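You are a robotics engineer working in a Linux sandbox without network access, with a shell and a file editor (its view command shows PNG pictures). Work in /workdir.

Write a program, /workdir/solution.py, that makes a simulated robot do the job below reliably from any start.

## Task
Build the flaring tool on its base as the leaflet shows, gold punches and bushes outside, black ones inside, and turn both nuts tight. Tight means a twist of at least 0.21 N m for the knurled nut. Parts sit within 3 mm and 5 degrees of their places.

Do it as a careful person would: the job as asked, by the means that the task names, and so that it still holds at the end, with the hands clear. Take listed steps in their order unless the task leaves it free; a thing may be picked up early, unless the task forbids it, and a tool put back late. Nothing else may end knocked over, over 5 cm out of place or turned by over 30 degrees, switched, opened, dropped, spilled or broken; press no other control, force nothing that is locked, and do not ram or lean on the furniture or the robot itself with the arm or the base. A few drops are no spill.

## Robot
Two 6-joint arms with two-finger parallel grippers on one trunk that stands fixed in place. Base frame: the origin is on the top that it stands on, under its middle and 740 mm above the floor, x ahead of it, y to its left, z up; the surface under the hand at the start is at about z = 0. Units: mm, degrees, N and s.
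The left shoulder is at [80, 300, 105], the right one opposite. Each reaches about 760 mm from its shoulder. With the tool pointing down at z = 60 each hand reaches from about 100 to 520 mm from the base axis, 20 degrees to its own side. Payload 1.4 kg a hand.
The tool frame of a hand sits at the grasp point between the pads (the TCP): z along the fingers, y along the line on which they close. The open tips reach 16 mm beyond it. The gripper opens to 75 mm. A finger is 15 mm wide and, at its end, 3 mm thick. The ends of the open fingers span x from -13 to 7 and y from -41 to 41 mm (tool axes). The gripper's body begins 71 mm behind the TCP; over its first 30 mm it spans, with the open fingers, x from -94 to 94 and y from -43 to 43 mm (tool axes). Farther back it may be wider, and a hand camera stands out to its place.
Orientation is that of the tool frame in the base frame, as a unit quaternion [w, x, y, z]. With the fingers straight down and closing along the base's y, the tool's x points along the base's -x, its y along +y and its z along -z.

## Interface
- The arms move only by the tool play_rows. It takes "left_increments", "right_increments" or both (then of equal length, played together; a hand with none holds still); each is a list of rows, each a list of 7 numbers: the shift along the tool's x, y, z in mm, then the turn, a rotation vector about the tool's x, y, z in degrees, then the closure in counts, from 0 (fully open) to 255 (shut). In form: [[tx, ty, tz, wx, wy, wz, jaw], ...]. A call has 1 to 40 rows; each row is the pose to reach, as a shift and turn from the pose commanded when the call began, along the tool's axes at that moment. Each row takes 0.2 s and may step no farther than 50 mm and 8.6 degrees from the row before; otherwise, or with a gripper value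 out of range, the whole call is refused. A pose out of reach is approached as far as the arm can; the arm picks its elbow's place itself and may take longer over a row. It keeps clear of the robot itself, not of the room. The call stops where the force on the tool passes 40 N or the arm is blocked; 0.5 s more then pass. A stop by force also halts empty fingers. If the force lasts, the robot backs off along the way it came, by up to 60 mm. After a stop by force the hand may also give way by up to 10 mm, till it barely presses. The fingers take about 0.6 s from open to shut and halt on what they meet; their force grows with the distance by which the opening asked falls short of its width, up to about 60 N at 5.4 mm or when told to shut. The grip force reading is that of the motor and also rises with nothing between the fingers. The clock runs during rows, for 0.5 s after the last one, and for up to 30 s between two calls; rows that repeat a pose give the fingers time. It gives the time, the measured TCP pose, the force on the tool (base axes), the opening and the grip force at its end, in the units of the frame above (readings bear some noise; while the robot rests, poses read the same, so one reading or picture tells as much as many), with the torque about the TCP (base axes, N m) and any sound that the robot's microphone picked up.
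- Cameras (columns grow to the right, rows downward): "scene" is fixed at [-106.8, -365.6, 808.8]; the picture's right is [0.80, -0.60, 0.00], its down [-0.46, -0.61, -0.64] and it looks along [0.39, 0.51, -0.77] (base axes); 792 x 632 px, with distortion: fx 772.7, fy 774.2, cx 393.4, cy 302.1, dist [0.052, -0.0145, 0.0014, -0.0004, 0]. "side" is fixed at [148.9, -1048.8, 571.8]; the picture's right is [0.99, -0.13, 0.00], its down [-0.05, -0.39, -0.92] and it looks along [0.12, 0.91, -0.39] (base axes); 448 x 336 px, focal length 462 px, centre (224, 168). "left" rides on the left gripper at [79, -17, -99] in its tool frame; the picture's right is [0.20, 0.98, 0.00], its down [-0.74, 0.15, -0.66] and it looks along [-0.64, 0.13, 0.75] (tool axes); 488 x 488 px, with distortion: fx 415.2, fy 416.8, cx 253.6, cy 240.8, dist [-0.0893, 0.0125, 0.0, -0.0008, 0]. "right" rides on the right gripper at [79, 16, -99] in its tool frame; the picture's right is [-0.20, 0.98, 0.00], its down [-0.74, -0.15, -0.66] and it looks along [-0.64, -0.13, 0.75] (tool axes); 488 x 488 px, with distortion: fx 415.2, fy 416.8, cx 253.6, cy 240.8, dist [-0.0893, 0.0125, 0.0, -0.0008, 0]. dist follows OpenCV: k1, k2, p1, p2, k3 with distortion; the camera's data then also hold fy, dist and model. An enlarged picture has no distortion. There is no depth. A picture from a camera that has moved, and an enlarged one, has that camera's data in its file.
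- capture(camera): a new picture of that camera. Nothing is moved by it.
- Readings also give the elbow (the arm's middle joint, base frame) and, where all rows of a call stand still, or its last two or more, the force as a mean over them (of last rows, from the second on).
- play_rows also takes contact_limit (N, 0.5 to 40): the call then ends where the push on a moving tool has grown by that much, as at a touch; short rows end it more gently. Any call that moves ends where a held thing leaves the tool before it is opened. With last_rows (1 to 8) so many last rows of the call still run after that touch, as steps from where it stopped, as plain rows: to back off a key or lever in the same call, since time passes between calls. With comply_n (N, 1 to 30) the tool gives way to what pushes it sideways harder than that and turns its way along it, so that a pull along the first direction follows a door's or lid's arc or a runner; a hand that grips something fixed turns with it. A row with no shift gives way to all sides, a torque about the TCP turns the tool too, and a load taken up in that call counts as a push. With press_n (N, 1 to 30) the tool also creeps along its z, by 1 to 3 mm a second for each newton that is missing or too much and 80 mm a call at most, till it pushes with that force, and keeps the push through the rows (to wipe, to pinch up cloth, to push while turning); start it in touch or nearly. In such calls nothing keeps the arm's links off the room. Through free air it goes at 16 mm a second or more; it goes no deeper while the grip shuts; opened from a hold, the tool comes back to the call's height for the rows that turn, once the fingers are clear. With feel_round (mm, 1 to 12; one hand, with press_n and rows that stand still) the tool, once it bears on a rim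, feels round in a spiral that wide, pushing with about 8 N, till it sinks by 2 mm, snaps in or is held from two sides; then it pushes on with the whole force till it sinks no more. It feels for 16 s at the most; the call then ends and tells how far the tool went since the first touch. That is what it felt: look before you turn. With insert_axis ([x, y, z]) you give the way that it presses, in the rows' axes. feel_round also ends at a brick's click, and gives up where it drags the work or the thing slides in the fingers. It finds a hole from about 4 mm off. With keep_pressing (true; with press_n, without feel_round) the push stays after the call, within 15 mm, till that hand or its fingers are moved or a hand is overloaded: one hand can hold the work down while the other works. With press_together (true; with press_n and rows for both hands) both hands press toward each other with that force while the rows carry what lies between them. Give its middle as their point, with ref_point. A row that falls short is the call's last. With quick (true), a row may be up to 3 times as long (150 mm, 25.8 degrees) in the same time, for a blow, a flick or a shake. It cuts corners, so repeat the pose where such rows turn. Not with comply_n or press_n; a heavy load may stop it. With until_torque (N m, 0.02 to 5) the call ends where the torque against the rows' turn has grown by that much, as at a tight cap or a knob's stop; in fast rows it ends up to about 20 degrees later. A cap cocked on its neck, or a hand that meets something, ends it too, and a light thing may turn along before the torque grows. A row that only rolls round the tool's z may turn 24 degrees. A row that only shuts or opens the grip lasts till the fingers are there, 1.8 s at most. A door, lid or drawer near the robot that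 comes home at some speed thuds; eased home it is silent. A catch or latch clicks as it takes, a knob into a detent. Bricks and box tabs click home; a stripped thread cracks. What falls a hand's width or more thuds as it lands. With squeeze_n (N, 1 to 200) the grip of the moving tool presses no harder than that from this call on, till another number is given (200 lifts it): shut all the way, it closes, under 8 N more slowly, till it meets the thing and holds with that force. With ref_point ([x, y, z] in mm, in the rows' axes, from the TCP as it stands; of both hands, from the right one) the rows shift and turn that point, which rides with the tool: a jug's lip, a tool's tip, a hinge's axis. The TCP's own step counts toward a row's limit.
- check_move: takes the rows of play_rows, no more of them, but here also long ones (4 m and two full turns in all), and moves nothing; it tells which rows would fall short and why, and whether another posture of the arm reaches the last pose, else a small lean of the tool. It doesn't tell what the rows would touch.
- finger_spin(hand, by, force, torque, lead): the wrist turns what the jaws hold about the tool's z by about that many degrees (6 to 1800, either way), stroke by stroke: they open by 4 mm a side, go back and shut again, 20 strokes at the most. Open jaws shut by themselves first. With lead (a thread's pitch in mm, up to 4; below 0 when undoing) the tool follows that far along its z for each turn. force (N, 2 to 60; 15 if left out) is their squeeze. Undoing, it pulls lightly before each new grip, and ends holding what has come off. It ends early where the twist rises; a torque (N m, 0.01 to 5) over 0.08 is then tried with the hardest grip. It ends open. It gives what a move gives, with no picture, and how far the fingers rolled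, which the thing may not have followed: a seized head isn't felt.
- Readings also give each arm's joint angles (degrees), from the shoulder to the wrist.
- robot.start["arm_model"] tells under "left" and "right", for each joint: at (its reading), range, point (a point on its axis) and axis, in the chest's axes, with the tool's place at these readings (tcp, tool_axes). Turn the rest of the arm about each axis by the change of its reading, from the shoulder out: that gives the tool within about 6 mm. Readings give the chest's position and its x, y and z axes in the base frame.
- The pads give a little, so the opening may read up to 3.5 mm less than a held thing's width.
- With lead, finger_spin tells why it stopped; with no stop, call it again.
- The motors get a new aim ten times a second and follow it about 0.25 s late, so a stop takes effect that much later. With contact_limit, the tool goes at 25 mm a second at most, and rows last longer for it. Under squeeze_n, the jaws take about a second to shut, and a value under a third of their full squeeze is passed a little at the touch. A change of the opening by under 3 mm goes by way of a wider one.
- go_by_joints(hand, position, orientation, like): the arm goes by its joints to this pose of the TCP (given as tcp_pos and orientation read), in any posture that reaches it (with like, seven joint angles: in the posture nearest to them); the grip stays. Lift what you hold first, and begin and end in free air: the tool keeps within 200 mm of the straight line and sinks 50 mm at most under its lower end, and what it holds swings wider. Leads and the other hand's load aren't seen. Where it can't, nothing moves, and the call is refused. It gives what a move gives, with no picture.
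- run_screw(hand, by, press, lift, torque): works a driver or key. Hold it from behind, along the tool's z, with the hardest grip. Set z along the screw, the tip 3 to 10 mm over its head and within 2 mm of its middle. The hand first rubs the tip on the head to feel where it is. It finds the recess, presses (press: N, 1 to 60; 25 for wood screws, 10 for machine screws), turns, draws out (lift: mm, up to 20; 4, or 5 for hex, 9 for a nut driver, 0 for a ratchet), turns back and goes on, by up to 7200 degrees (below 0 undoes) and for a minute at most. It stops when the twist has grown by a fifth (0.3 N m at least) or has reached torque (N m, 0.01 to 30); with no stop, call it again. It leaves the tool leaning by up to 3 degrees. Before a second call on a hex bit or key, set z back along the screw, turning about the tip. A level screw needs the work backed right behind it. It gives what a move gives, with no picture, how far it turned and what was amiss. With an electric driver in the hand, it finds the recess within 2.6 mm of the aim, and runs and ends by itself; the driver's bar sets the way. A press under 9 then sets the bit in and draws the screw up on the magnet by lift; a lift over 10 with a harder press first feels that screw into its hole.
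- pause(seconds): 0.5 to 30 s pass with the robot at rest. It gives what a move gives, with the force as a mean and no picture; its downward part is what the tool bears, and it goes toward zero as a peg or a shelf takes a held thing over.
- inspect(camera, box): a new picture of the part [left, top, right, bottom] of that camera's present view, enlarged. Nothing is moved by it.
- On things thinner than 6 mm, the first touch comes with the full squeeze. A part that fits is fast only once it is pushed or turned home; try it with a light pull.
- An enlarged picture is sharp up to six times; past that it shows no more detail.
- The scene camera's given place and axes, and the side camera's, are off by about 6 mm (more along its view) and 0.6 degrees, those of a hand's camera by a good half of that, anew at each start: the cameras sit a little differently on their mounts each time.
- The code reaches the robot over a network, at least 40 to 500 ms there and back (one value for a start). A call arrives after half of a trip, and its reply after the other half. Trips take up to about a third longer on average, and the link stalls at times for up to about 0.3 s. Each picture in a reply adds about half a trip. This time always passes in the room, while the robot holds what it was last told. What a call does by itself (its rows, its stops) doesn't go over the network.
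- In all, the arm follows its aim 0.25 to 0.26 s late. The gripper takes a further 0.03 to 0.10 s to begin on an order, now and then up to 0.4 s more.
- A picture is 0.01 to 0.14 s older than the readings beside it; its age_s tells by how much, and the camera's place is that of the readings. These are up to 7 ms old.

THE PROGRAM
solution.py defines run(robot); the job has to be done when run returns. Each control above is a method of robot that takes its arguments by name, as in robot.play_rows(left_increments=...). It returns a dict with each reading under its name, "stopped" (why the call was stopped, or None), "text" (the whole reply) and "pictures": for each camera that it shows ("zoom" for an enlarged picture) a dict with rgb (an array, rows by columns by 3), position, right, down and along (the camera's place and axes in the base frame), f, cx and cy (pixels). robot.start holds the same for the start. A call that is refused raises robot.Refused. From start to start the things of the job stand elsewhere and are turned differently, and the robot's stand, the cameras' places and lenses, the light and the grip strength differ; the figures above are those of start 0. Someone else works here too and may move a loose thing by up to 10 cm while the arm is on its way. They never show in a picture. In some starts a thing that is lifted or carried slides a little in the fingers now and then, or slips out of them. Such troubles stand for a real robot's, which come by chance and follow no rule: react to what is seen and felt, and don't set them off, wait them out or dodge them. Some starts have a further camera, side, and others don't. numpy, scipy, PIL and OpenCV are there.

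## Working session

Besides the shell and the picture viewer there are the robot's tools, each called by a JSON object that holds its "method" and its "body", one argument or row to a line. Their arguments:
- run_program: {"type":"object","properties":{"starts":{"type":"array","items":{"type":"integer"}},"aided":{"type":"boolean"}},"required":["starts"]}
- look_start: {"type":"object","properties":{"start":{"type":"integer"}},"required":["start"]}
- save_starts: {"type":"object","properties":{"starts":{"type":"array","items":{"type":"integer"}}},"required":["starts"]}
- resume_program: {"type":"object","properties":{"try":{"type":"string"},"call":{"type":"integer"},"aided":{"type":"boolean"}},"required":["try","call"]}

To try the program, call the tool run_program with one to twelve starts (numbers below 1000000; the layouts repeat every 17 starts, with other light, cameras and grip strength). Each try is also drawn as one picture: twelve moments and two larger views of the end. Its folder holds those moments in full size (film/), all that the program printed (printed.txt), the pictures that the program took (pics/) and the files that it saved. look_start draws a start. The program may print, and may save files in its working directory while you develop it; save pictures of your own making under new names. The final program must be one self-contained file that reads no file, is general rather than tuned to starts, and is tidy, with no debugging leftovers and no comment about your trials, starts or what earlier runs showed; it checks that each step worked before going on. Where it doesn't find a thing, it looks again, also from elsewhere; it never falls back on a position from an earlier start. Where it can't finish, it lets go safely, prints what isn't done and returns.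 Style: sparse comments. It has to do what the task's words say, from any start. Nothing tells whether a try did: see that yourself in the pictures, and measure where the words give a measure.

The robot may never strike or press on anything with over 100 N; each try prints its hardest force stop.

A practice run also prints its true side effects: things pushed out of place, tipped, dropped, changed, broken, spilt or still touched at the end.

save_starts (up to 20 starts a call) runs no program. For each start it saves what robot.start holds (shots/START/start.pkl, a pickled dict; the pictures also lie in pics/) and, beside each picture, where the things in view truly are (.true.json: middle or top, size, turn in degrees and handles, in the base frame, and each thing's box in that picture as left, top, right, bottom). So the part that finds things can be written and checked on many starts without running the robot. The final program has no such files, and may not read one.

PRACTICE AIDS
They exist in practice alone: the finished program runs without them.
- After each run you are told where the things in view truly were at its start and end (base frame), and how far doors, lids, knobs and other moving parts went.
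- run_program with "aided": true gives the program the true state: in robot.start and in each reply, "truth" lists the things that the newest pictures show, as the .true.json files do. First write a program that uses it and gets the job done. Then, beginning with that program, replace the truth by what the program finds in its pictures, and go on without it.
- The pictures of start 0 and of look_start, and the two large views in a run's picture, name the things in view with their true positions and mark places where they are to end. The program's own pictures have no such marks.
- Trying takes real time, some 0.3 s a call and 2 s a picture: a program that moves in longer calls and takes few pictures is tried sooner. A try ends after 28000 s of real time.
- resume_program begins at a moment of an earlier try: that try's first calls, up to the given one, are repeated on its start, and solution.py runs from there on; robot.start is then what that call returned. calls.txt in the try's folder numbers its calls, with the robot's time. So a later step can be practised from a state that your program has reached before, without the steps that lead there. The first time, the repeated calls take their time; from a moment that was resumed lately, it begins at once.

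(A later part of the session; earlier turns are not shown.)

```bash
cd /workdir; cat src/d_arm.py; cat src/e_paths.py
```

```text
from c_vision import *


# ---------------------------------------------------------------- the arms

JOINT_LO, JOINT_HI = np.array([-100, -70, 18, -86, -80, -116]), np.array([100, 110, 165, 86.5, 80, 116])
SHOULDER, UPPER_ARM, FOREARM, CRANK, WRIST, TOOL = 20.1, 263.7, 252.1, 13.73, 73.4, (44.0, 0.0, 166.3)
TIP, FULL_OPEN = 16.0, 75.0
TIPS = np.array([0, 0, TIP])
# Sections of a finger: z, least x, thickness.
FINGER = np.array([(16, -5, 2.8), (6, -14.5, 4.8), (-10, -29, 7.6), (-25, -43, 14), (-42, -63, 21),
                   (-51, -93, 26), (-62, -93, 26)])
FINGER_FRONT = 5.5


def finger_spheres():
    rows = []
    for z in (15.6, 12, 6, 0, -8, -16, -25, -34, -42, -51, -60):
        back, thick = (np.interp(-z, -FINGER[:, 0], FINGER[:, k]) for k in (1, 2))
        margin = 0.4 + (15.6 - z) * 0.05
        for x in np.linspace(back, FINGER_FRONT, int((FINGER_FRONT - back) / (4 + margin * 2)) + 2):
            rows += [(x, y, z, margin) for y in np.linspace(margin * 0.8, thick, 2 + int(thick / 13))]
    return np.array(rows)


def body_spheres(side):
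    rows = [(x, y, -73, 14) for x in np.linspace(-83, -3, 8) for y in np.linspace(-34, 34, 7)]
    rows += [(-44, 0, z, 36) for z in (-105, -130)] + [(-44, y, -166, 42) for y in (-15, 15)]
    rows += [(87, -18 * side, -107, 21)] + [(x, -0.2 * x * side, -120, 14) for x in (0, 20, 40, 60, 75)]
    return np.array(rows, float)


FINGER_SPHERES = finger_spheres()
LINK_SPHERES = {1: [(0, 0, z, 52) for z in (60, 130, 200, 264)],
                2: [(-60, 0, z, 50) for z in (30, 90, 150, 200, 245)] + [(0, 0, 0, 52)],
                3: [(0, 0, 30, 42), (-45, 0, 73, 42), (45, 0, 73, 42)]}


class Trouble(Exception):
    """A step that did not work and may be tried again."""


def chain(q):
    """The frames of the links and of the tool, seen from the arm's own base."""
    q = np.moveaxis(np.asarray(q, float), -1, 0)
    crank = np.radians(CRANK)
    L = [turn(2, q[0]) @ shift(x=SHOULDER)]
    L.append(L[0] @ turn(1, q[1]))
    L.append(L[1] @ shift(z=UPPER_ARM) @ turn(1, q[2]))
    L.append(L[2] @ shift(-FOREARM * np.sin(crank), 0, FOREARM * np.cos(crank)) @ turn(1, q[3]))
    L.append(L[3] @ shift(z=WRIST) @ turn(0, q[4]))
    return L + [L[4] @ turn(2, q[5]) @ shift(*TOOL)]


def unchain(T):
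    W = T[..., :3, 3] - T[..., :3, :3] @ TOOL
    yaw = heading(W)
    R = turn(2, -yaw) @ T
    pitch = np.arctan2(R[..., 0, 2], R[..., 2, 2]) % (2 * np.pi)
    r = np.hypot(W[..., 0], W[..., 1]) - SHOULDER - WRIST * np.sin(pitch)
    z = W[..., 2] - WRIST * np.cos(pitch)
    bent = np.arccos(np.clip((r * r + z * z - UPPER_ARM ** 2 - FOREARM ** 2) / (2 * UPPER_ARM * FOREARM), -1, 1))
    q1 = np.degrees(np.arctan2(r, z) - np.arctan2(FOREARM * np.sin(bent), UPPER_ARM + FOREARM * np.cos(bent)))
    q2 = np.degrees(bent) + CRANK
    return np.stack([yaw, q1, q2, np.degrees(pitch) - q1 - q2, -np.degrees(np.arcsin(R[..., 1, 2].clip(-1, 1))),
                     np.degrees(np.arctan2(R[..., 1, 0], R[..., 1, 1]))], -1)


def paced(path, step, degrees):
    """Rows through waypoints in joint space, easing in and out."""
    def between(t):
        return np.stack([np.interp(t, np.arange(len(path)), q) for q in path.T], -1)

    at = np.linspace(0, len(path) - 1, 1 + max(60, 3 * len(path)))
    T = chain(between(at))[-1]
    d = twist(inv(T[:-1]) @ T[1:])
    rows = np.r_[0, np.cumsum(np.maximum(norm(d[:, :3], axis=1) / step, norm(d[:, 3:], axis=1) / degrees) + 1e-9)]
    n = int(rows[-1] + 0.95) + 1
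    pace = np.minimum(1, 0.55 * np.minimum(np.arange(1, n + 1), np.arange(n, 0, -1)))
    return list(between(np.interp(np.cumsum(pace) / pace.sum() * rows[-1], rows, at)))


def jaw_counts(width):
    return int(round(255 * (1 - np.clip(width / FULL_OPEN, 0, 1))))


class Arm:
    """Joint angles and poses are true ones, but for aim and read, which are as the motors count them.

    errors: six joint offsets, four sags, shift and turn of the camera, tilt and shift of the base.
    failures: poses of the tool at which a step went wrong.
    """

    def __init__(self, robot, name):
        self.robot, self.name, self.side = robot, name, 1 if name == "left" else -1
        self.axis = np.array([60.0, 300.0 * self.side, 105.0])
        self.jaw, self.held, self.grasp, self.load, self.failures = 0, None, None, None, []
        self.take(robot.start)
        self.lose_track()
        picture = robot.start["pictures"][name]
        self.lens = np.array([picture["f"], picture["cx"], picture["cy"], len(picture["rgb"])])
        self.given_mount = inv(shift(*self.axis) @ chain(self.read)[-1]) @ camera_pose(picture)
        self.errors = np.zeros(21)
        self.body = body_spheres(self.side)
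        self.rest = np.array([42.0 * self.side, -35, 115, 76, 0, 0])

    def take(self, reply):
        self.reply = reply
        R = Rotation.from_quat(np.roll(reply[self.name + "_orientation"], -1)).as_matrix()
        self.read = unchain(frame(R, reply[self.name + "_tcp_pos"] - self.axis))

    @property
    def width(self):
        return self.reply[self.name + "_width"]

    @property
    def mount(self):
        about_tips = shift(z=TIP) @ from_twist(np.r_[0, 0, 0, self.errors[13:16]]) @ shift(z=-TIP)
        return about_tips @ shift(*self.errors[10:13]) @ self.given_mount

    @property
    def stand(self):
        return from_twist(np.r_[self.axis + self.errors[18:], self.errors[16:18], 0])

    @property
    def q(self):
        return self.read + self.bend(self.read)

    @property
    def pose(self):
        return self.links(self.q)[-1]

    def links(self, q):
        stand = self.stand
        return [stand @ T for T in chain(q)]

    def solve(self, T):
        return unchain(inv(self.stand) @ T)

    def slack(self, q):
        """Degrees left to the nearest joint limit."""
        q = q - self.errors[:6] - np.r_[0, self.errors[6:10], 0] * (0, 8, 4, 0, 0, 0)
        return np.minimum(q - JOINT_LO, JOINT_HI - q).min(-1)

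    def gravity(self, q):
        L = chain(q)
        at = [T[..., :3, 3] for T in L]
        masses = [(1.4, (at[1] + at[2]) / 2), (1.0, (at[2] + at[3]) / 2), (0.8, (at[3] + at[4]) / 2),
                  (0.8, at[4] + 70 * L[5][..., :3, 2])]
        return np.stack([sum(m * (np.cross(p - at[j], -0.00981 * UP) * L[j][..., :3, int(j < 4)]).sum(-1)
                             for m, p in masses[j - 1:]) for j in range(1, 5)], -1)

    def bend(self, q):
        """True less read joint angles: an offset and a sag under the arm's weight."""
        out = np.zeros(np.shape(q)) + self.errors[:6]
        out[..., 1:5] += self.errors[6:10] * self.gravity(q)
        return out

    def as_read(self, q):
        return q - self.bend(q - self.bend(q))

    def hand_spheres(self, width):
        half = FINGER_SPHERES + (0, width / 2, 0, 0)
        return np.concatenate([half, half * (1, -1, 1, 1), self.body])

    def hand_hulls(self, T):
        hulls = [apply(T, grid((-94, 8), (-46, 46), (-68, -85)).T)]
        for sign, (a, b) in itertools.product((-1, 1), zip(FINGER, FINGER[1:])):
            hulls.append(apply(T, [(x, sign * (self.width / 2 + y), z) for z, back, thick in (a, b)
                                   for x in (back, FINGER_FRONT) for y in (0, thick)]))
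        return hulls

    def hand_solids(self, T):
        parts = [box((-94, -46, -85), (8, 46, -62))]
        for sign, (a, b) in itertools.product((-1, 1), zip(FINGER, FINGER[1:])):
            near, far = sorted((sign * self.width / 2, sign * (self.width / 2 + b[2])))
            parts.append(box((b[1], near, b[0]), (FINGER_FRONT, far, a[0])))
        return [s.moved(T) for s in parts]

    def solids(self, margin=0.0, parked=False):
        L = self.links(self.rest if parked else self.q)
        at = [T[:3, 3] for T in L]
        knee = apply(L[2], (-60, 0, 0))
        parts = [rod(self.axis * (1, 1, 0), self.axis + 40 * UP, 58), rod(at[1], apply(L[1], (0, 0, 310)), 52),
                 rod(knee - 40 * L[2][:3, 2], at[3] + 35 * L[2][:3, 2], 52),
                 box((-88, -45, -35), (88, 45, 110)).moved(L[3]),
                 box((-96, -66, -170), (10, 66, -20)).moved(L[5]), box((-45, -50, -25), (9, 50, 17)).moved(L[5]),
                 box((0, -34, -130), (104, 34, -90)).moved(L[5])]
        return [Solid(s.T, s.half + margin, s.rounded) for s in parts]

    def gaps(self, q, solids, width, load=None, brush=0.0):
        """Clearance of the arm and its load at each row of joint angles; the fingertips may brush the table."""
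        L = self.links(q)
        S = self.hand_spheres(width) if load is None else np.concatenate([self.hand_spheres(width), load])
        P = [apply(L[5], S[:, :3])] + [apply(L[k], np.array(v)[:, :3]) for k, v in LINK_SPHERES.items()]
        radii = np.concatenate([S[:, 3]] + [np.array(v)[:, 3] for v in LINK_SPHERES.values()])
        gap = clearance(np.concatenate(P, 1), radii, solids, floor=-brush * (radii < 1.7))
        folded = q[:, 2] > 110
        L = chain(q[folded] - self.errors[:6])
        own = apply(inv(L[1]) @ L[5], S[:, :3])
        own[..., 2] -= own[..., 2].clip(-60, UPPER_ARM)
        gap[folded] = np.minimum(gap[folded], (norm(own, axis=2) - S[:, 3]).min(1) - 57)
        return gap

    def play(self, aims, **options):
        """Sends rows; returns why the arm stopped, if it did."""
        for first in range(0, len(aims), 40):
            part = np.array(aims[first:first + 40])
            rows = twist(inv(chain(self.aim)[-1]) @ chain(part)[-1]).round(3).tolist()
            self.take(self.robot.play_rows(**{self.name + "_increments": [r + [self.jaw] for r in rows]}, **options))
            stopped = self.reply["stopped"] or ("out of reach" in self.reply["text"] and "out of reach")
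            if stopped:
                self.aim = self.stopped_at(np.concatenate([[self.aim], part]), stopped)
                return stopped
            self.aim = part[-1]
        return None

    def stopped_at(self, aims, why):
        """A stop at a touch leaves the command on the rows' line; any other leaves it near the reading."""
        q = np.concatenate([np.linspace(a, b, 12) for a, b in zip(aims, aims[1:])])
        miss = norm(apply(chain(q)[-1], TIPS[None])[:, 0] - apply(chain(self.read)[-1], TIPS), axis=1)
        if "contact" in why and miss.min() < 6:
            self.doubt[:3, :3] += 0.5 * np.eye(3)
            return q[miss.argmin()]
        self.lose_track()
        return self.aim

    def lose_track(self):
        self.aim, self.doubt = self.read, np.diag([9.0] * 3 + [0.6] * 3)
        self.doubt_at = chain(self.aim)[-1][:3, 3]

    def resync(self):
        """After a free move: weighs the reading against the pose that is believed to be commanded."""
        A, R = chain(self.aim)[-1], chain(self.read)[-1]
        lever = np.eye(6)
        lever[:3, 3:] = np.radians(np.cross(np.eye(3), A[:3, 3] - self.doubt_at)).T
        about = shift(*A[:3, 3])
        miss = twist(inv(about) @ R @ inv(A) @ about)
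        doubt = lever @ self.doubt @ lever.T + np.diag([0.01 + 20 * (norm(miss[:3]) > 8)] * 3 + [0.0005] * 3)
        gain = doubt @ inv(doubt + np.diag([3.0] * 3 + [0.25] * 3))
        self.aim = unchain(about @ from_twist(gain @ miss) @ inv(about) @ A)
        self.doubt, self.doubt_at = doubt - gain @ doubt, A[:3, 3]

    def follow(self, path, step=44.0, hold=1, degrees=7.6, **options):
        aims = paced(np.concatenate([[self.aim], self.as_read(np.array(path))]), step, degrees)
        return self.play(aims + aims[-1:] * hold, **options)

    def cruise(self, way, solids, hold):
        """Goes from corner to corner of a route, the slower the nearer it passes something."""
        aims = [self.aim]
        for a, b in zip(way, way[1:]):
            speed = np.interp(self.gaps(np.linspace(a, b, 60), solids, self.width, self.load), (2, 11), (0.25, 1))
            aims += paced(np.array([aims[-1], self.as_read(b)]), 44 * speed, 7.6 * speed)
            aims += aims[-1:]
        return self.play(aims[1:] + aims[-1:] * (hold - 1))

    def creep(self, poses, trim, **options):
        """Steps through free air, adding to trim what the joints fall short by."""
        for goal in self.as_read(self.solve(poses)):
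            if self.play([goal + trim], **options):
                break
            trim[:] = np.clip(trim + 0.6 * np.clip(goal - self.read, -0.6, 0.6), -1.5, 1.5)

    def line(self, T, start=None):
        start = self.pose if start is None else start
        d = twist(inv(start) @ T)
        n = int(max(norm(d[:3]) / 10, norm(d[3:]) / 4)) + 1
        return self.solve(np.array([start @ from_twist(d * (k + 1) / n) for k in range(n)]))

    def slide(self, T, step=12.0, **options):
        return self.follow(self.line(T), step, 0, **options)

    def settle(self, T, within=0.5, tries=6):
        """Nudges the fingertips to a pose; the joints stick, so each nudge adds what is still missing."""
        goal = self.as_read(self.solve(T))
        nudge = np.zeros(6)
        for _ in range(tries):
            miss = norm((apply(self.pose, TIPS) - apply(T, TIPS)) * (1, 1, 0.6))
            if miss < within:
                break
            if miss > 8 or abs(goal + nudge - self.aim).max() > 3:
                self.slide(T, 5)
            else:
                nudge = np.clip(nudge + 0.6 * (goal - self.read), -0.8, 0.8)
                self.play([goal + nudge] * 2)

    def set_jaws(self, width, **options):
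        self.jaw = jaw_counts(width)
        return self.play([self.aim], **options)

    def look(self, box=None):
        if box is None:
            picture = self.robot.capture(camera=self.name)["pictures"][self.name]
        else:
            picture = self.robot.inspect(camera=self.name, box=[int(v) for v in box])["pictures"]["zoom"]
        return self.view_of(picture)

    def look_at(self, thing, margin=12.0):
        """A picture that is enlarged as far as the thing allows."""
        camera = self.pose @ self.mount
        P = apply(inv(camera) @ thing.T, thing.shape.hull)
        uv = P[:, :2] / np.maximum(P[:, 2:], 20) * self.lens[0] + self.lens[1:3]
        side = max(np.ptp(uv, axis=0).max() + 2 * margin * self.lens[0] / norm(P.mean(0)), 170)
        if side > 0.75 * self.lens[3]:
            return self.look()
        corner = np.clip((uv.min(0) + uv.max(0) - side) / 2, 0, self.lens[3] - side)
        return self.look(np.r_[corner, corner + side])

    def view_of(self, picture):
        self.read = unchain(shift(*-self.axis) @ camera_pose(picture) @ inv(self.given_mount))
        view = View(picture)
        view.arm, view.read = self, self.read
        self.repose(view)
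        view.mask = cv2.dilate(view.paint(self.hand_hulls(view.tool)), np.ones((3, 3)),
                               iterations=int(1 + view.f[0] / 200))
        return view

    def repose(self, view):
        view.tool = self.links(view.read + self.bend(view.read))[-1]
        view.T = view.tool @ self.mount
from d_arm import *


# ---------------------------------------------------------------- free moves and viewpoints

JOINT_WEIGHT = np.array([1.0, 1.0, 0.8, 0.6, 0.6, 0.5])
# The layer over the table in which parts may lie that have not been seen.
BLANKET = box((30, -900, 0), (900, 900, 42))


def travel(a, b):
    return norm((a - b) * JOINT_WEIGHT, axis=-1)


def path_is_free(arm, way, zones, room):
    """Far from its two ends a path needs more room than the ends themselves have."""
    q = np.concatenate([np.linspace(a, b, int(travel(a, b) / 1.2) + 2) for a, b in zip(way, way[1:])])
    tcp = arm.links(q)[-1][:, :3, 3]
    growth = 0.12 * norm(tcp[:, None] - tcp[[0, -1]], axis=2) - 0.8
    return all((arm.gaps(q[k::5], solids, arm.width, arm.load) >= np.minimum((ends + growth[k::5]).min(1), room)).all()
               for k in range(min(5, len(q))) for solids, ends in zones)


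def route(arm, start, goal, obstacles):
    zones = [(solids, arm.gaps(np.array([start, goal]), solids, arm.width, arm.load)) for solids in (obstacles, [BLANKET])]

    def raised(q, by):
        T = shift(z=by) @ arm.links(q)[-1]
        up = arm.solve(T)
        if arm.slack(up) < 0:
            up = np.clip(up, JOINT_LO + arm.errors[:6], JOINT_HI + arm.errors[:6] - 2)
        return up

    def tucked(q):
        return np.array([q[0], -15, 100, 75, q[4], q[5]])

    leave = [[], [raised(start, 35)], [raised(start, 80)], [raised(start, 130)], [raised(start, 60), tucked(start)]]
    enter = [[], [raised(goal, 35)], [raised(goal, 80)], [raised(goal, 130)], [tucked(goal), raised(goal, 60)]]
    ways = [np.array([start] + a + b + [goal]) for a in leave for b in enter]
    ways.sort(key=lambda w: travel(w[1:], w[:-1]).sum())
    jitter = np.random.default_rng(0).normal((0, -10, 0, 0, 0, 0), (12, 12, 12, 12, 20, 30), (150, 2, 6))
    detours = [np.array([start, *via, goal]) for via in np.clip(jitter + [start, goal], JOINT_LO + 6, JOINT_HI - 6)]
    for room, options in ((11, ways), (7, ways + detours), (3, ways + detours), (0, ways + detours)):
        for way in options:
            if path_is_free(arm, way, zones, room):
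                return way
    raise Trouble("no free path for the %s arm" % arm.name)


def viewpoints(arm, point, distances):
    """Joint angles that show a point above the fingers, and the slant of each line of sight."""
    yaw, pitch, lean, far = grid(np.arange(0, 360, 15), (-30, -15, 0, 15, 30), (-30, -15, 0, 15, 30), distances)
    T = turn(2, yaw) @ DOWN @ turn(1, pitch) @ turn(0, lean)
    at = arm.mount[:3, 3] + far[:, None] * (arm.mount[:3, :3] @ unit(np.array([0, -0.2, 1])))
    T[:, :3, 3] = point - (T[:, :3, :3] @ at[..., None])[..., 0]
    q = arm.solve(T)
    ok = arm.slack(q) > 2
    eyes = (T[ok] @ arm.mount)[:, :3, 3]
    return q[ok], eyes, angle(eyes - point, UP)


def first_free(arm, q, cost, solids, width, need=9.0, load=None):
    order = np.argsort(cost)
    order = order[np.isfinite(cost[order])]
    for part in np.array_split(order, len(order) // 60 + 1) if len(order) else ():
        free = part[arm.gaps(q[part], solids, width, load) >= need]
        if len(free):
            return free[0]
    return None
```

```bash
cd /workdir; cat src/k_moves.py; cat src/m_main.py
```

```text
from j_survey import *


# ---------------------------------------------------------------- planning the moves

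class Seat:
    """A part's place on the base. At each gate (a height of its underside) it meets something that it must pass."""

    def __init__(self, shape, x, z, gates, drops=(0,)):
        self.shape, self.T, self.gates, self.drops = shape, shift(x, 0, z), np.array(gates) - z, drops
        self.thing, self.tight = None, False


def assembly_steps():
    def pair(shape, x, *rest):
        return [Seat(shape, s * x, *rest) for s in (-1, 1)]

    def four(shapes, *rest):
        return pair(shapes["black"], INNER, *rest) + pair(shapes["gold"], OUTER, *rest)

    posts = (POST_TOP, 99)
    return [pair(DOWEL, PIN, 6, [22]), [Seat(DIE_PLATE, 0, 22, [46], (0, 4, 8))], four(BUSH, 23, [36], (0, 3, 6)),
            pair(COLLAR, POST, 22, posts, (0, 8, 20)), pair(SPRING, POST, 32, posts, (0, 10)),
            [Seat(PUNCH_PLATE, 0, 70, posts)], four(PUNCH, 54, [84, 72], (0, 3, 6, 10)),
            [Seat(BACKING_PLATE, 0, 94, posts)], pair(NUT, POST, NUT_START, [POST_TOP])]


NUT_START, NUT_END = 111, 102
PICK_RISE, HOVER, DEAR = 50, 10, 60


def pick_site(bench, arm, thing, G, T):
    room, centre = bench.workspace(arm, thing), Thing(thing.shape, T).centre
    on_base = bench.base.solids()[0].distance(T[:3, 3] * (1, 1, 0)) < 1
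    out = centre[:2] - arm.axis[:2]
    return Site(arm, thing.shape, G, T, max(PICK_RISE, on_base * (POST_TOP + HOVER - T[2, 3])), room, 12,
                skews=(0, -10, 10, -20, 20) if lies(thing.shape, T) else (0,),
                screens=[s for s in room if s.distance(centre) < 70], veer=unit(out) * (norm(out) < 135 and not on_base))


def seat_site(bench, arm, thing, G, seat):
    return Site(arm, seat.shape, G, bench.base.T @ seat.T, seat.gates[0] + HOVER, bench.workspace(arm, thing), 8,
                seat.drops, screens=bench.base.solids()[1:])


def spot_site(bench, arm, thing, G, T, drops=(0,)):
    return Site(arm, thing.shape, G, T, PICK_RISE, bench.workspace(arm, thing), 12, drops)


def holds_for(bench, thing):
    """After a setback the costs are shaken, so that another hold gets its turn."""
    G, cost = holds(thing.shape, thing.T[2, 2] > 0.94)
    return G, cost + bench.rng.uniform(0, 5 * min(bench.setbacks, 4), len(cost))


def plan_direct(bench, thing, seat):
    G, cost = holds_for(bench, thing)
    return best_pair([(pick_site(bench, arm, thing, G, thing.T), seat_site(bench, arm, thing, G, seat))
                      for arm in bench.arms], cost)


def stable_tilts(thing):
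    """How a part can be put on the table, the way nearest to its present one first."""
    tilts = [tilt for tilt in resting_tilts(thing.shape) if tilt < 180][:2] if thing.shape.round else [0]
    return tilts if thing.T[2, 2] > 0.94 else tilts[::-1]


def free_spots(bench, thing, tilt, arms, avoid=()):
    """Poses for a part on bare table within reach of these arms, the handiest first."""
    shape = thing.shape
    stances = turn(2, np.arange(0, 360 if tilt else 1 if shape.round else 180, 30)) @ turn(1, tilt)
    stances = shift(z=-apply(stances, shape.hull)[..., 2].min(1)) @ stances @ shift(z=-shape.grip)
    x, y = grid(np.arange(130, 520, 25), np.arange(-450, 451, 25))
    T = (shift(x, y)[:, None] @ stances).reshape(-1, 4, 4) @ shift(z=shape.grip)
    P = apply(T, shape.spheres[::3, :3])
    gap = clearance(P, shape.spheres[::3, 3], bench.room(thing) + list(avoid), 70, -np.inf)
    cost = 70 - gap + bench.rng.uniform(0, 25, len(T))
    for arm in arms:
        cost += 0.3 * np.maximum(abs(norm(P.mean(1)[:, :2] - arm.axis[:2], axis=1) - 340) - 40, 0)
    order = np.argsort(cost)
    return T[order[((gap > 22) & bench.on_table(P).all(1))[order]]]


def plan_aside(bench, thing, seat=None, avoid=()):
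    """A move to bare table; with a seat, to a place from which the part can then be fitted. Gives cost, stop, place."""
    G, cost = holds_for(bench, thing)
    firsts, found = {}, [(np.inf, None, None)]
    for arm in bench.arms:
        site = pick_site(bench, arm, thing, G, thing.T)
        usable = [hold for hold in np.argsort(cost + site.cost.min(1))[:150] if site.best(hold)][:60]
        if usable:
            firsts[arm] = G[usable], cost[usable], pick_site(bench, arm, thing, G[usable], thing.T)
    H, next_cost = holds(thing.shape)
    seats = {arm: seat_site(bench, arm, thing, H, seat) for arm in bench.arms} if seat else {}
    seats = {arm: site for arm, site in seats.items() if np.isfinite(site.cost).any()}
    tries = [zip(itertools.repeat((a, b)), free_spots(bench, thing, stable_tilts(thing)[0], {a, b}, avoid)[:40])
             for a in firsts for b in (seats if seat else [a])]
    for count, ((a, b), T) in enumerate(t for turn_of_all in zip(*tries) for t in turn_of_all):
        G, cost, site = firsts[a]
        first, stop = best_pair([(site, spot_site(bench, a, thing, G, T))], cost)
        if stop:
            second = best_pair([(pick_site(bench, b, thing, H, T), seats[b])], next_cost)[0] if seat else 0
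            found.append((first + second, stop, T))
        if count > 8 and min(f[0] for f in found) < 45 + 2 * count:
            break
    return min(found, key=lambda f: f[0])


def plan_step(bench, seats):
    """The next move towards filling one of these seats: the part, the stop where it is picked and its goal."""
    jobs = [(thing, seat) for seat in seats for thing in bench.loose(seat.shape)]
    direct = []
    for thing, seat in jobs:
        direct.append((*plan_direct(bench, thing, seat), thing, seat))
        if direct[-1][0] < 25:
            break
    cost, stop, thing, goal = min(direct, key=lambda d: d[0])
    if cost < DEAR or (stop and thing.staged):
        return thing, stop, goal
    for part, seat in sorted(dict(jobs).items(), key=lambda job: job[0].staged):
        both, first, T = plan_aside(bench, part, seat)
        if both < cost + 25:
            return part, first, T
    if stop:
        return thing, stop, goal
    crowd = sorted(((min(norm(t.centre - part.centre) for part, _ in jobs) - t.shape.hi[0], t) for t in bench.loose()),
                   key=lambda c: c[0] + 40 * c[1].staged)
    for gap, thing in crowd[:6]:
        _, stop, T = plan_aside(bench, thing, avoid=solids_of(part for part, _ in jobs))
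        if stop:
            return thing, stop, T
    raise Trouble("no arm can take the %s" % seats[0].shape.name)


def awkwardness(bench, T):
    """How badly a base at T suits the arms: one must turn each nut, and the one by the parts block does most."""
    def strain(r, most):
        return np.maximum(r - most, 0) + np.maximum(200 - r, 0)

    posts = apply(T, [(-POST, 0, 0), (POST, 0, 0)])[..., :2]
    main = bench.nearer(bench.board.centre)
    near, far = (norm(posts - arm.axis[:2], axis=-1) for arm in (main, bench.other(main)))
    return ((2 * np.minimum(strain(near, 320), strain(far, 320)) + 0.4 * strain(near, 400)).sum(-1)
            + 0.4 * np.maximum(far.mean(-1) - 440, 0))


def plan_drag(bench):
    """A pull on a post that brings the base nearer: the stop, the base's poses on the way and what is in the way."""
    base, trail = bench.base, 122
    end, bearing, length = grid((0, 180), np.arange(-110, 111, 10), np.arange(30, 331, 20))
    s = length[:, None] * np.linspace(0, 1, 10)
    swing = bearing[:, None] - 2 * np.degrees(np.arctan(np.tan(np.radians(bearing[:, None] / 2)) * np.exp(-s / trail)))
    hitch = (base.T @ turn(2, end) @ shift(POST))[:, None]
    pulled = hitch @ turn(2, bearing[:, None]) @ shift(s) @ turn(2, -bearing[:, None])
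    ways = np.concatenate([pulled @ turn(2, share * swing) for share in (0.6, 1)], 1) @ inv(hitch) @ base.T
    gain = awkwardness(bench, base.T) - awkwardness(bench, ways[:, [9, -1]]).mean(1) - 0.04 * length
    rim = BASE.spheres[(abs(BASE.spheres[:, :2]) > BASE.hi[:2] - 4).any(1)][::2]

    def gaps(T, solids):
        return clearance(apply(T, rim[:, :3]), rim[:, 3], solids, 50, -np.inf)

    loose = [t for t in bench.loose() if t.T[2, 3] < 20]
    fixed = bench.room(*bench.group(base), *loose)
    options = []
    for k in np.flatnonzero(gain > 15):
        room = gaps(ways[k], fixed)
        if room.min() > min(10, room[0] - 0.5):
            blockers = [t for t in loose if gaps(ways[k], t.solids()).min() < min(20, gaps(base.T[None], t.solids())[0] - 0.5)]
            options.append((gain[k] - 0.6 * (50 - room[-1]) - 15 * len(blockers), k, blockers))
    G, cost = holds(GUIDE)
    G, cost = G[1::4], cost[1::4]
    for worth, k, blockers in sorted(options, key=lambda o: -o[0])[:40]:
        around = {arm: bench.workspace(arm, *bench.group(base), *blockers) for arm in bench.arms}
        pulls = pulled[k] @ inv(hitch[k])
        sites = [Site(arm, GUIDE, G, hitch[k, 0], 75, around[arm] + base.solids()[:1], 16) for arm in bench.arms]
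        for site in sites:
            for pull in (pulls[5], pulls[-1], shift(z=75) @ pulls[-1]):
                site.cost += 15 / np.maximum(site.arm.slack(site.arm.solve(pull @ site.tool)), 1e-3)
        for total, site, hold in sorted(((cost[h] + site.cost[h].min(), site, h) for site in sites for h in range(len(G))),
                                        key=lambda c: c[0]):
            stop = total < DEAR and site.best(hold)
            if worth > 0 and stop and stop.cost < DEAR and all(
                    stop.arm.gaps(stop.arm.solve(shift(z=np.arange(0, 76, 15)) @ pulls[j % 10] @ stop.tool),
                                  around[stop.arm] + Thing(BASE, ways[k, j]).solids(), stop.width).min() > 2
                    for j in (0, 3, 6, 9, 16, 19)):
                return stop, pulls[-1], ways[k], blockers
    return None


NUT_HOLD = shift(z=11) @ DOWN @ shift(z=-NUT.grip)


def plan_strokes(bench, centre):
    """The arm that can turn a nut farthest in one stroke, where the stroke begins and how long it is."""
    yaws, options = np.arange(720, 0, -5), []
    for arm in bench.arms:
        low, high, above = (arm.slack(arm.solve(shift(*centre[:2], z) @ turn(2, yaws) @ inv(NUT_HOLD)))
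                            for z in (NUT_END, NUT_START, NUT_START + 18))
        fine = np.minimum(low, high) > 1.2
        options += [(5 * np.cumprod(fine[k + 1:]).sum(), yaws[k], arm) for k in np.flatnonzero(fine & (above > 1.2))]
    span, yaw, arm = max(options, key=lambda o: o[0], default=(0, 0, None))
    return arm, yaw, span
from l_skills import *


# ---------------------------------------------------------------- the job

def withdraw(bench, arm):
    """Lifts a hand clear and leaves it empty."""
    arm.play([arm.aim] * 3)
    if arm.held and arm.width < 2:
        arm.held.T = arm.pose @ arm.grasp
        bench.things.remove(arm.held)
        bench.hints.append(arm.held.centre * (1, 1, 0))
        arm.held = arm.load = None
    if not arm.held and arm.jaw == 255:
        arm.set_jaws(arm.width + 12, squeeze_n=200)
    for way in (UP, UP + 0.7 * unit((arm.pose[:3, 3] - arm.axis) * (1, 1, 0))):
        ups = shift(*np.outer(way, np.arange(0, 120, 8))) @ arm.pose
        ups = ups[:max(1, np.cumprod(arm.slack(arm.solve(ups)) > 0).sum())]
        clear = arm.gaps(arm.solve(ups), bench.airspace(arm), arm.width, arm.load) > 8
        if clear[0] or arm.slide(ups[clear.argmax() if clear.any() else -1], 8) != "out of reach":
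            break
    if arm.held:
        see_held(bench, arm)
        lay_down(bench, arm)


def find_again(bench, view, thing):
    """Checks where the base or the parts block is, and follows it if it has been moved."""
    group = bench.group(thing)
    for search, spin in ((6, 0), (130, 45)):
        fit = Fit(view, group, (search, search, 1, 0.1, 0.1, 1 + spin), bench.room(*group), reach=4, search=search,
                  tries=spins(UP, spin, 3))
        if fit.support > 0.55:
            if norm(fit.x) > 4:
                bench.relocate(thing, flat(*fit.T[:2, 3], 0, heading(fit.T[:2, 0])))
                look_over(bench, thing)
            return
    look_over(bench, thing, 30)


def recover(bench, seats):
    """Empties the hands and finds out anew where everything is."""
    for arm in bench.arms:
        withdraw(bench, arm)
    if bench.surveyed:
        views = overview(bench)
        for thing in (bench.base, bench.board):
            find_again(bench, views[0], thing)
        for seat in seats:
            if not seat.thing and seat.shape in missing(bench):
                thing = Thing(seat.shape, bench.base.T @ seat.T, bench.base)
                height = see_seated(bench, bench.nearer(thing.centre), thing, False)
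                if height is not None and abs(height) < 2:
                    seat.thing = thing
                    bench.things.append(thing)
        if missing(bench) not in ([], [RACK]):
            search(bench, *views)


def carry(bench, thing, stop, goal):
    log('==', thing.shape.name, stop.arm.name, thing.centre, 'seat' if isinstance(goal, Seat) else goal[:3, 3], round(stop.cost), twist(inv(stop.tool) @ stop.part @ shift(z=thing.shape.grip) @ DOWN))
    stop.arm.failures.append(stop.tool)
    pick(bench, thing, stop)
    stop.arm.failures.pop()
    if isinstance(goal, Seat):
        fit_in(bench, stop.arm, goal)
    else:
        lay_down(bench, stop.arm, [goal])


def check_plate(bench, thing):
    if thing.shape in PLATES and not look_over(bench, thing):
        forget(bench, thing)
        raise Trouble("the %s is not where it was" % thing.shape.name)


def bring_near(bench):
    """Slides the base to where the arms can work on it, after clearing its way."""
    for _ in range(10):
        plan = awkwardness(bench, bench.base.T) > 45 and plan_drag(bench)
        if not plan:
            return
        stop, pull, ways, blockers = plan
        checkpoint(bench)
        if blockers:
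            check_plate(bench, blockers[0])
            _, stop, T = plan_aside(bench, blockers[0], avoid=[Thing(BASE, way).solids()[0] for way in ways[::3]])
            if not stop:
                raise Trouble("the %s is in the way of the base" % blockers[0].shape.name)
            carry(bench, blockers[0], stop, T)
        else:
            log('== drag', stop.arm.name, pull[:2, 3], twist(bench.base.T), twist(ways[9]), twist(ways[-1]))
            drag(bench, stop, pull, ways[10:])
            log('   now', twist(bench.base.T))


def fill(bench, seats):
    for _ in range(5 * len(seats)):
        empty = [seat for seat in seats if not seat.thing]
        if not empty:
            return
        parts = [thing for seat in empty for thing in bench.loose(seat.shape)]
        if not parts:
            raise Trouble("cannot find the %s" % empty[0].shape.name)
        checkpoint(bench)
        check_plate(bench, parts[0])
        carry(bench, *plan_step(bench, empty))
    if not all(seat.thing for seat in seats):
        raise Trouble("the %s does not get to its place" % seats[0].shape.name)


def persist(bench, job, seats=()):
    """Does a job; after a setback it takes stock and tries again."""
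    for bench.setbacks in range(10):
        try:
            if bench.setbacks:
                recover(bench, seats)
            return job()
        except (Trouble, bench.robot.Refused) as trouble:
            print("Setback:", trouble)
            log('SETBACK', trouble)
    raise Trouble("too many setbacks")


def leave(bench):
    """Empties the hands and folds the arms away from the tool."""
    actions = [functools.partial(action, arm) for arm in bench.arms for action in (functools.partial(withdraw, bench), bench.park)]
    if bench.base:
        actions.append(lambda: bench.unveil(apply(bench.base.T, BASE.hull)))
    for action in actions:
        try:
            action()
        except (Trouble, bench.robot.Refused) as trouble:
            print("While leaving:", trouble)


def run(robot):
    bench, steps = Bench(robot), assembly_steps()
    bench.steps = steps; bench = resumed(bench); steps = bench.steps
    nuts = steps[-1]

    def finish():
        fill(bench, nuts)
        tighten(bench, nuts)

    try:
        persist(bench, lambda: bench.surveyed or survey(bench))
        persist(bench, lambda: bring_near(bench))
        for seats in steps[:-1]:
            persist(bench, lambda: fill(bench, seats), seats)
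        persist(bench, finish, nuts)
        print("Done: the tool is built and both nuts are tight.")
    except Trouble as trouble:
        undone = [seat.shape.name for seats in steps for seat in seats if not seat.thing]
        print("Not done (%s). Not fitted: %s. Nuts not tight: %d."
              % (trouble, ", ".join(undone) or "none", sum(not seat.tight for seat in nuts)))
    finally:
        leave(bench)
```

```bash
cd /workdir; cat src/l_skills.py; cat tools/t_plan.py; cat tools/par.sh
```

```text
from k_moves import *


# ---------------------------------------------------------------- picking and placing

DITHERS = [(0, 0), (1.3, 0), (-1.3, 0), (0, 1.2), (0, -1.2), (2.6, 0), (-2.6, 0)]
PITCH = np.array([0.0, 1.0, 0.0])


def see_held(bench, arm):
    """Measures how the part sits between the fingers; tells whether it has shifted much."""
    thing, before = arm.held, arm.grasp
    if arm.width < 2:
        raise Trouble("the %s has slipped out" % thing.shape.name)
    thing.T = arm.pose @ arm.grasp
    view = arm.look_at(thing)
    thing.T, view.mask, fits = view.tool @ arm.grasp, 0 * view.mask, []
    for spread, search, most in (((1.5, 0.3, 0.8, 0.7, 2, 0.7), 5, 3), ((6, 0.4, 4, 1, 8, 1), 18, 30)):
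        fits.append(Fit(view, [thing], spread, arm.hand_solids(view.tool) + bench.room(), view.tool[:3, :3], 1.5, search,
                        spins(PITCH, most, 3)))
        if fits[0].support > 0.68:
            break
    fit = fits[-1] if fits[-1].support > fits[0].support + 0.08 else fits[0]
    if fit.support > 0.45:
        thing.T, arm.grasp = fit.T, inv(view.tool) @ fit.T
    arm.load = np.c_[apply(arm.grasp, thing.shape.spheres[:, :3]), thing.shape.spheres[:, 3]]
    return norm(apply(arm.grasp, thing.shape.hull) - apply(before, thing.shape.hull), axis=1).max() > 4


def see_base(bench, arm, search=0.0, but=None):
    """How the base seems moved, seen from where the arm is."""
    group = [t for t in bench.group(bench.base) if t is not but]
    others = bench.room(*group) + (arm.held.solids() if arm.held else [])
    return Fit(arm.look(), group, (3, 3, 1, 0.3, 0.3, 1), others, reach=3, search=search, keep=2)


def check_colour(bench, view, thing):
    for family in (BUSH, PUNCH):
        if thing.shape in family.values():
            share = {s: colour_share(view, Thing(s, thing.T), bench.room(thing)) for s in family.values()}
            log('  colour', thing.shape.name, [round(v, 2) for v in share.values()])
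            if max(share.values()) > share[thing.shape] + 0.3:
                thing.shape = max(share, key=share.get)
                raise Trouble("this is a %s" % thing.shape.name)


def go_above(bench, stop):
    bench.park(bench.other(stop.arm))
    if not stop.arm.held:
        stop.arm.jaw = jaw_counts(stop.width)
    bench.go(stop.arm, stop.arm.solve(stop.lift @ stop.tool), hold=3)


def close_on(arm, shape, width, **options):
    arm.set_jaws(0, **options)
    arm.play([arm.aim] * 2)
    log('  grip', arm.width)
    if abs(arm.width - shape.width + 1.5) > 3.5:
        arm.set_jaws(width, squeeze_n=200)
        raise Trouble("the jaws did not close on the %s" % shape.name)


def pick(bench, thing, stop):
    arm, shape, tool = stop.arm, thing.shape, stop.tool
    go_above(bench, stop)
    spread = (5, 5, 0.7, 0.7, 0.7, 4) if shape.round else (1.5, 1.5, 1.5, 0.4, 0.4, 0.6)
    for search, height in ((12 if shape.round else 5, 22), (4, 1)):
        view = bench.tinted(arm.look_at(thing, search + 8), arm.name, False)
        fit = Fit(view, [thing], spread, bench.room(thing), search=search, tries=spins(UP, 12 * lies(shape, thing.T), 4))
        if shape.round and height > 1 and fit.support < 0.55:
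            tumbled = fit_tumbled(view, thing, bench.room(thing))
            if tumbled.support > max(0.6, fit.support + 0.15):
                thing.T = tumbled.T
                raise Trouble("the %s has tumbled" % shape.name)
        if fit.support > 0.45:
            thing.T, tool = fit.T, fit.move @ tool
        elif height > 1 or (fit.support < 0.2 and fit.count > 80):
            forget(bench, thing)
            raise Trouble("the %s is not where it was" % shape.name)
        if height > 1:
            check_colour(bench, view, thing)
            stopped = arm.slide(shift(z=height) @ tool, 14)
        else:
            stopped = arm.slide(shift(z=height) @ tool, 5, contact_limit=16)
        if stopped and arm.pose[2, 3] > tool[2, 3] + 3:
            raise Trouble("the fingers met something beside the %s" % shape.name)
    arm.settle(tool, 0.7, 4)
    log('  at', twist(inv(tool) @ arm.pose))
    if arm.pose[2, 3] > tool[2, 3] + 1.2:
        arm.slide(shift(z=0.5) @ arm.pose, 3)
    close_on(arm, shape, stop.width)
    slip = inv(arm.pose) @ tool
    arm.held, arm.grasp = thing, shift(slip[0, 3], 0, slip[2, 3]) @ inv(stop.tool) @ stop.part
    thing.on, arm.load = arm, None
    free = shift(z=STRAIGHT) @ arm.pose
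    if arm.follow([*arm.line(free), *arm.line(stop.lift @ arm.pose, free)], 10, 0):
        raise Trouble("the %s did not come up" % shape.name)
    see_held(bench, arm)


def stop_at(site):
    return site.best(0) or site.best(0, -0.9)


def let_go(bench, arm, stop, T, on=None):
    thing = arm.held
    arm.set_jaws(stop.width)
    arm.play([arm.aim] * 2)
    thing.T, thing.on, arm.held, arm.load = T, on, None, None
    arm.slide(shift(z=max(30, stop.rise - stop.drop)) @ arm.pose, 12)


def find_spot(bench, arm, wanted, avoid):
    """Where to put the held part; at worst it is set down as it is held, to settle by itself."""
    thing = arm.held
    spots = (T for tilt in stable_tilts(thing) + [angle(arm.grasp[:3, 2], -UP)]
             for T in free_spots(bench, thing, tilt, [arm], avoid)[:100])
    for T in itertools.chain(wanted, spots):
        stop = stop_at(spot_site(bench, arm, thing, arm.grasp[None], T, (0, 4)))
        if stop:
            return stop
    raise Trouble("no place to lay down the %s" % thing.shape.name)


def lay_down(bench, arm, wanted=()):
    """Sets the held part on bare table, at the wanted place if that can be done."""
    thing, taken = arm.held, []
    for _ in range(4):
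        stop = find_spot(bench, arm, () if taken else wanted, taken)
        go_above(bench, stop)
        see_held(bench, arm)
        tool = shift(z=stop.drop) @ stop.part @ inv(arm.grasp)
        if not arm.slide(shift(z=8) @ tool, 5, contact_limit=16):
            arm.slide(shift(z=-1.5) @ tool, 3, contact_limit=10)
        if arm.width < 2:
            raise Trouble("the %s has slipped out" % thing.shape.name)
        if arm.pose[2, 3] < tool[2, 3] + 6:
            break
        arm.slide(shift(z=stop.rise) @ tool, 10)
        taken.append(rod(stop.part[:3, 3], stop.part[:3, 3] + UP, 50))
    else:
        raise Trouble("the %s meets something wherever it is put" % thing.shape.name)
    let_go(bench, arm, stop, shift(*((arm.pose @ arm.grasp)[:2, 3] - stop.part[:2, 3])) @ stop.part)
    thing.staged += 1
    if thing.shape.round:
        fit = Fit(arm.look_at(thing, 30), [thing], (8, 8, 0.7, 0.7, 0.7, 12), bench.room(thing), search=20,
                  tries=spins(UP, 32 * lies(thing.shape, thing.T), 4))
        if fit.support < 0.45:
            forget(bench, thing)
            raise Trouble("the %s did not stay where it was put" % thing.shape.name)
        thing.T = fit.T


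def insert(bench, arm, seat, stop):
    """Lowers the held part through its gates, with a fresh look at the base before each; tells whether it got home."""
    def tool(level):
        return shift(*aside) @ move @ shift(z=level) @ stop.part @ inv(arm.grasp)

    def height():
        return (arm.pose @ arm.grasp)[2, 3] - (move @ stop.part)[2, 3]

    def look(search, before):
        arm.held.T = arm.pose @ arm.grasp
        fit = see_base(bench, arm, search)
        if fit.count < 25:
            return before
        if fit.support < 0.4:
            raise Trouble("the base is not where it was")
        return fit.move

    def push(goal):
        """The joints' friction may pass for a touch, so one stop does not end it."""
        for _ in range(3):
            levels = np.linspace(height(), goal, int(abs(height() - goal) / 3) + 2)[1:]
            stopped = arm.play(list(arm.as_read(arm.solve(tool(levels))) + trim), contact_limit=18)
            log('  push', round(goal, 1), round(height(), 1), (arm.pose - tool(goal))[:2, 3], arm.reply[arm.name + '_contact_force'])
            if not stopped or height() < goal + 3.5:
                break

    def peck(gate, dither):
        """A slanting hand gives way forward under a push, so a punch is aimed a little short."""
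        x, y = unit(arm.pose[:2, 1])
        aside[:] = np.dot(dither, [(y, -x), (x, y)]) - 1.3 * arm.pose[:2, 2] * (seat.shape in PUNCH.values())
        if height() < gate + 2:
            arm.play([arm.as_read(arm.solve(tool(gate + 5))) + trim] * 2)
        arm.creep(tool(gate + np.array([3, 2, 1])), trim, contact_limit=16)
        log('  at gate', gate, dither, round(height() - gate, 1), (arm.pose - tool(gate))[:2, 3], trim)
        push(max(gate - 10, stop.drop - 1.5))
        return height() < max(gate - 4.5, stop.drop + 2)

    trim, aside, move = np.zeros(6), np.zeros(2), look(10, np.eye(4))
    for gate in seat.gates:
        arm.creep(tool(gate + np.array([7, 4.5] if height() > gate + 7 else [4.5])), trim, contact_limit=16)
        move = look(6, move)
        if not any(peck(gate, dither) for dither in DITHERS):
            return False
    push(stop.drop - 1.5)
    if norm(apply(move, bench.base.centre) - bench.base.centre) > 2.5:
        T = move @ bench.base.T
        bench.relocate(bench.base, flat(*T[:2, 3], 0, heading(T[:2, 0])))
    return True


def see_seated(bench, arm, thing, here):
    """How far above its place on the base a part is seen, or None; the first look may be from where the hand is."""
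    sights, seen = [], None
    for look in range(3):
        if look or not here:
            sights.append(bench.look_from(arm, thing.centre, (200, 240, 280), lambda s: 3 * abs(angle(s, UP) - 50) + sum(
                2 * np.maximum(60 - angle(s, earlier), 0) for earlier in sights if earlier is not None)))
        base = see_base(bench, arm, 8, but=thing)
        fit = Fit(base.view, [Thing(thing.shape, base.move @ thing.T)], (0.3, 0.3, 8, 0.5, 0.5, 0.5),
                  [s.moved(base.move) for s in solids_of(base.things)], reach=2, search=20)
        if fit.support > 0.5 and fit.covariance[2, 2] < 1 and norm(fit.x[:2]) < 1.5 and fit.x[2] > -3.5:
            seen = fit.x[2]
            if abs(seen) < 2:
                break
    return seen


def fit_in(bench, arm, seat):
    thing, name = arm.held, seat.shape.name
    for _ in range(4):
        stop = stop_at(seat_site(bench, arm, thing, arm.grasp[None], seat))
        if stop is None:
            raise Trouble("the %s cannot be fitted as it is held" % name)
        log('  place', stop.cost, stop.drop, arm.solve(stop.tool))
        go_above(bench, stop)
        if not see_held(bench, arm):
            if insert(bench, arm, seat, stop):
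                break
            arm.failures.append(stop.tool)
            arm.slide(shift(z=(shift(z=stop.rise) @ stop.tool)[2, 3] - arm.pose[2, 3]) @ arm.pose, 6)
    else:
        raise Trouble("the %s does not go in" % name)
    let_go(bench, arm, stop, bench.base.T @ seat.T, bench.base)
    height = see_seated(bench, arm, thing, True)
    if height is None:
        forget(bench, thing)
        raise Trouble("the %s is not in its place" % name)
    if height > 2.5:
        thing.T, thing.on = shift(z=height) @ thing.T, None
        raise Trouble("the %s has not gone home" % name)
    seat.thing = thing


def drag(bench, stop, pull, way):
    """Slides the base over the table by one of its posts."""
    arm = stop.arm
    go_above(bench, stop)
    fit = see_base(bench, arm, 12)
    tool = fit.move @ stop.tool
    if fit.support < 0.45 or arm.slide(tool, 5, contact_limit=16):
        raise Trouble("the base is not where it was")
    close_on(arm, GUIDE, stop.width, squeeze_n=25)
    arm.slide(pull @ arm.pose, 7)
    log('  dragged', (arm.pose - pull @ tool)[:3, 3], arm.reply[arm.name + '_contact_force'])
    share = norm((arm.pose - tool)[:2, 3]) / norm(pull[:2, 3])
    bench.relocate(bench.base, way[round(min(share, 1) * (len(way) - 1))])
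    arm.set_jaws(stop.width + 10, squeeze_n=200)
    arm.slide(shift(z=stop.rise) @ arm.pose, 10)
    if not look_over(bench, bench.base, 30):
        raise Trouble("the base is not where it was drawn to")


TWIST, LEAD = 0.45, 1.5


def see_nut(bench, arm, seat, search):
    nut = seat.thing
    view = arm.look_at(nut, search + 6)
    view.mask[:] = 0
    fit = Fit(view, [nut], (search / 3, search / 3, 2, 0.3, 0.3, 0.1), arm.hand_solids(view.tool) + bench.room(nut),
              search=search)
    if fit.support < 0.4:
        seat.thing = None
        forget(bench, nut)
        raise Trouble("the nut is not where it was")
    nut.T = shift(*fit.T[:3, 3])
    return nut.T[2, 3]


def turn_nut(bench, seat, floor):
    """Turns a nut down to a height, or until two strokes running end against its twist; gives the angle turned."""
    def grip(a=0.0):
        return shift(*nut.T[:2, 3], nut.T[2, 3] - 0.5) @ turn(2, yaw - a) @ inv(NUT_HOLD)

    def arc(start, end, lead):
        return arm.solve(np.array([shift(z=-lead * a / 360) @ grip(a)
                                   for a in np.linspace(start, end, int(abs(end - start) / 4) + 2)[1:]]))

    nut, seat.tight = seat.thing, False
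    arm, yaw, span = plan_strokes(bench, nut.centre)
    if span < 30:
        raise Trouble("no arm can turn this nut")
    bench.park(bench.other(arm))
    arm.jaw, stops, total, history = jaw_counts(NUT.width + 12), 0, 0, []
    bench.go(arm, arm.solve(shift(z=18) @ grip()), hold=3)
    while not seat.tight:
        z = see_nut(bench, arm, seat, 6 if history else 14)
        low = z < NUT_END + 2
        stalled = stops > 4 or any(total - then > 700 and above - z < 1.2 for then, above in history)
        history.append((total, z))
        if z < floor + 0.25 or (stalled and low):
            seat.tight = stalled
            break
        if stalled:
            if z > NUT_START - 1.5:
                seat.thing = nut.on = None
            raise Trouble("the nut does not run down")
        arm.slide(grip(), 4)
        arm.settle(grip(), 1.0, 2)
        close_on(arm, NUT, NUT.width + 12)
        stopped = arm.follow(arc(0, min(span, (z - floor) * 360 / LEAD + 20), LEAD), hold=0,
                             degrees=2.5 if stops else 4 if low else 7.6, until_torque=TWIST)
        turned = (yaw - heading((arm.pose @ NUT_HOLD)[:2, 0]) + 30) % 360 - 30
        log('  stroke', nut.T[:3, 3], round(turned), stopped and stopped[:60])
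        stops = stops + 1 if stopped and turned < 40 else int(bool(stopped))
        total, seat.tight = total + turned, low and stops > 1
        arm.set_jaws(NUT.width + 12)
        arm.follow(arc(turned, 0, 0), hold=2)
    arm.slide(shift(z=25) @ grip(), 8)
    return total


def tighten(bench, seats):
    """The backing plate rocks on the punches, so the nuts go down in turns until neither turns any more."""
    for seat, other in [seats, seats[::-1]] * 7:
        checkpoint(bench)
        floor = -np.inf if other.tight else min(other.thing.T[2, 3] - 1.2, NUT_END + 1)
        if turn_nut(bench, seat, floor) > 90:
            other.tight = False
        log('  nuts', [(round(s.thing.T[2, 3], 1), s.tight) for s in seats])
        if seat.tight and other.tight:
            return
    raise Trouble("the nuts do not get tight")
#!/bin/bash
# par.sh script mode ids... : runs on 2 cores
export OMP_NUM_THREADS=1 OPENBLAS_NUM_THREADS=1; s=$1; m=$2; shift 2; cd /workdir/dev
printf '%s\n' "$@" | xargs -P2 -I{} python3 $s $m {} 2>&1 | sort -n -s -k1,1cat: tools/t_plan.py: No such file or directory
```

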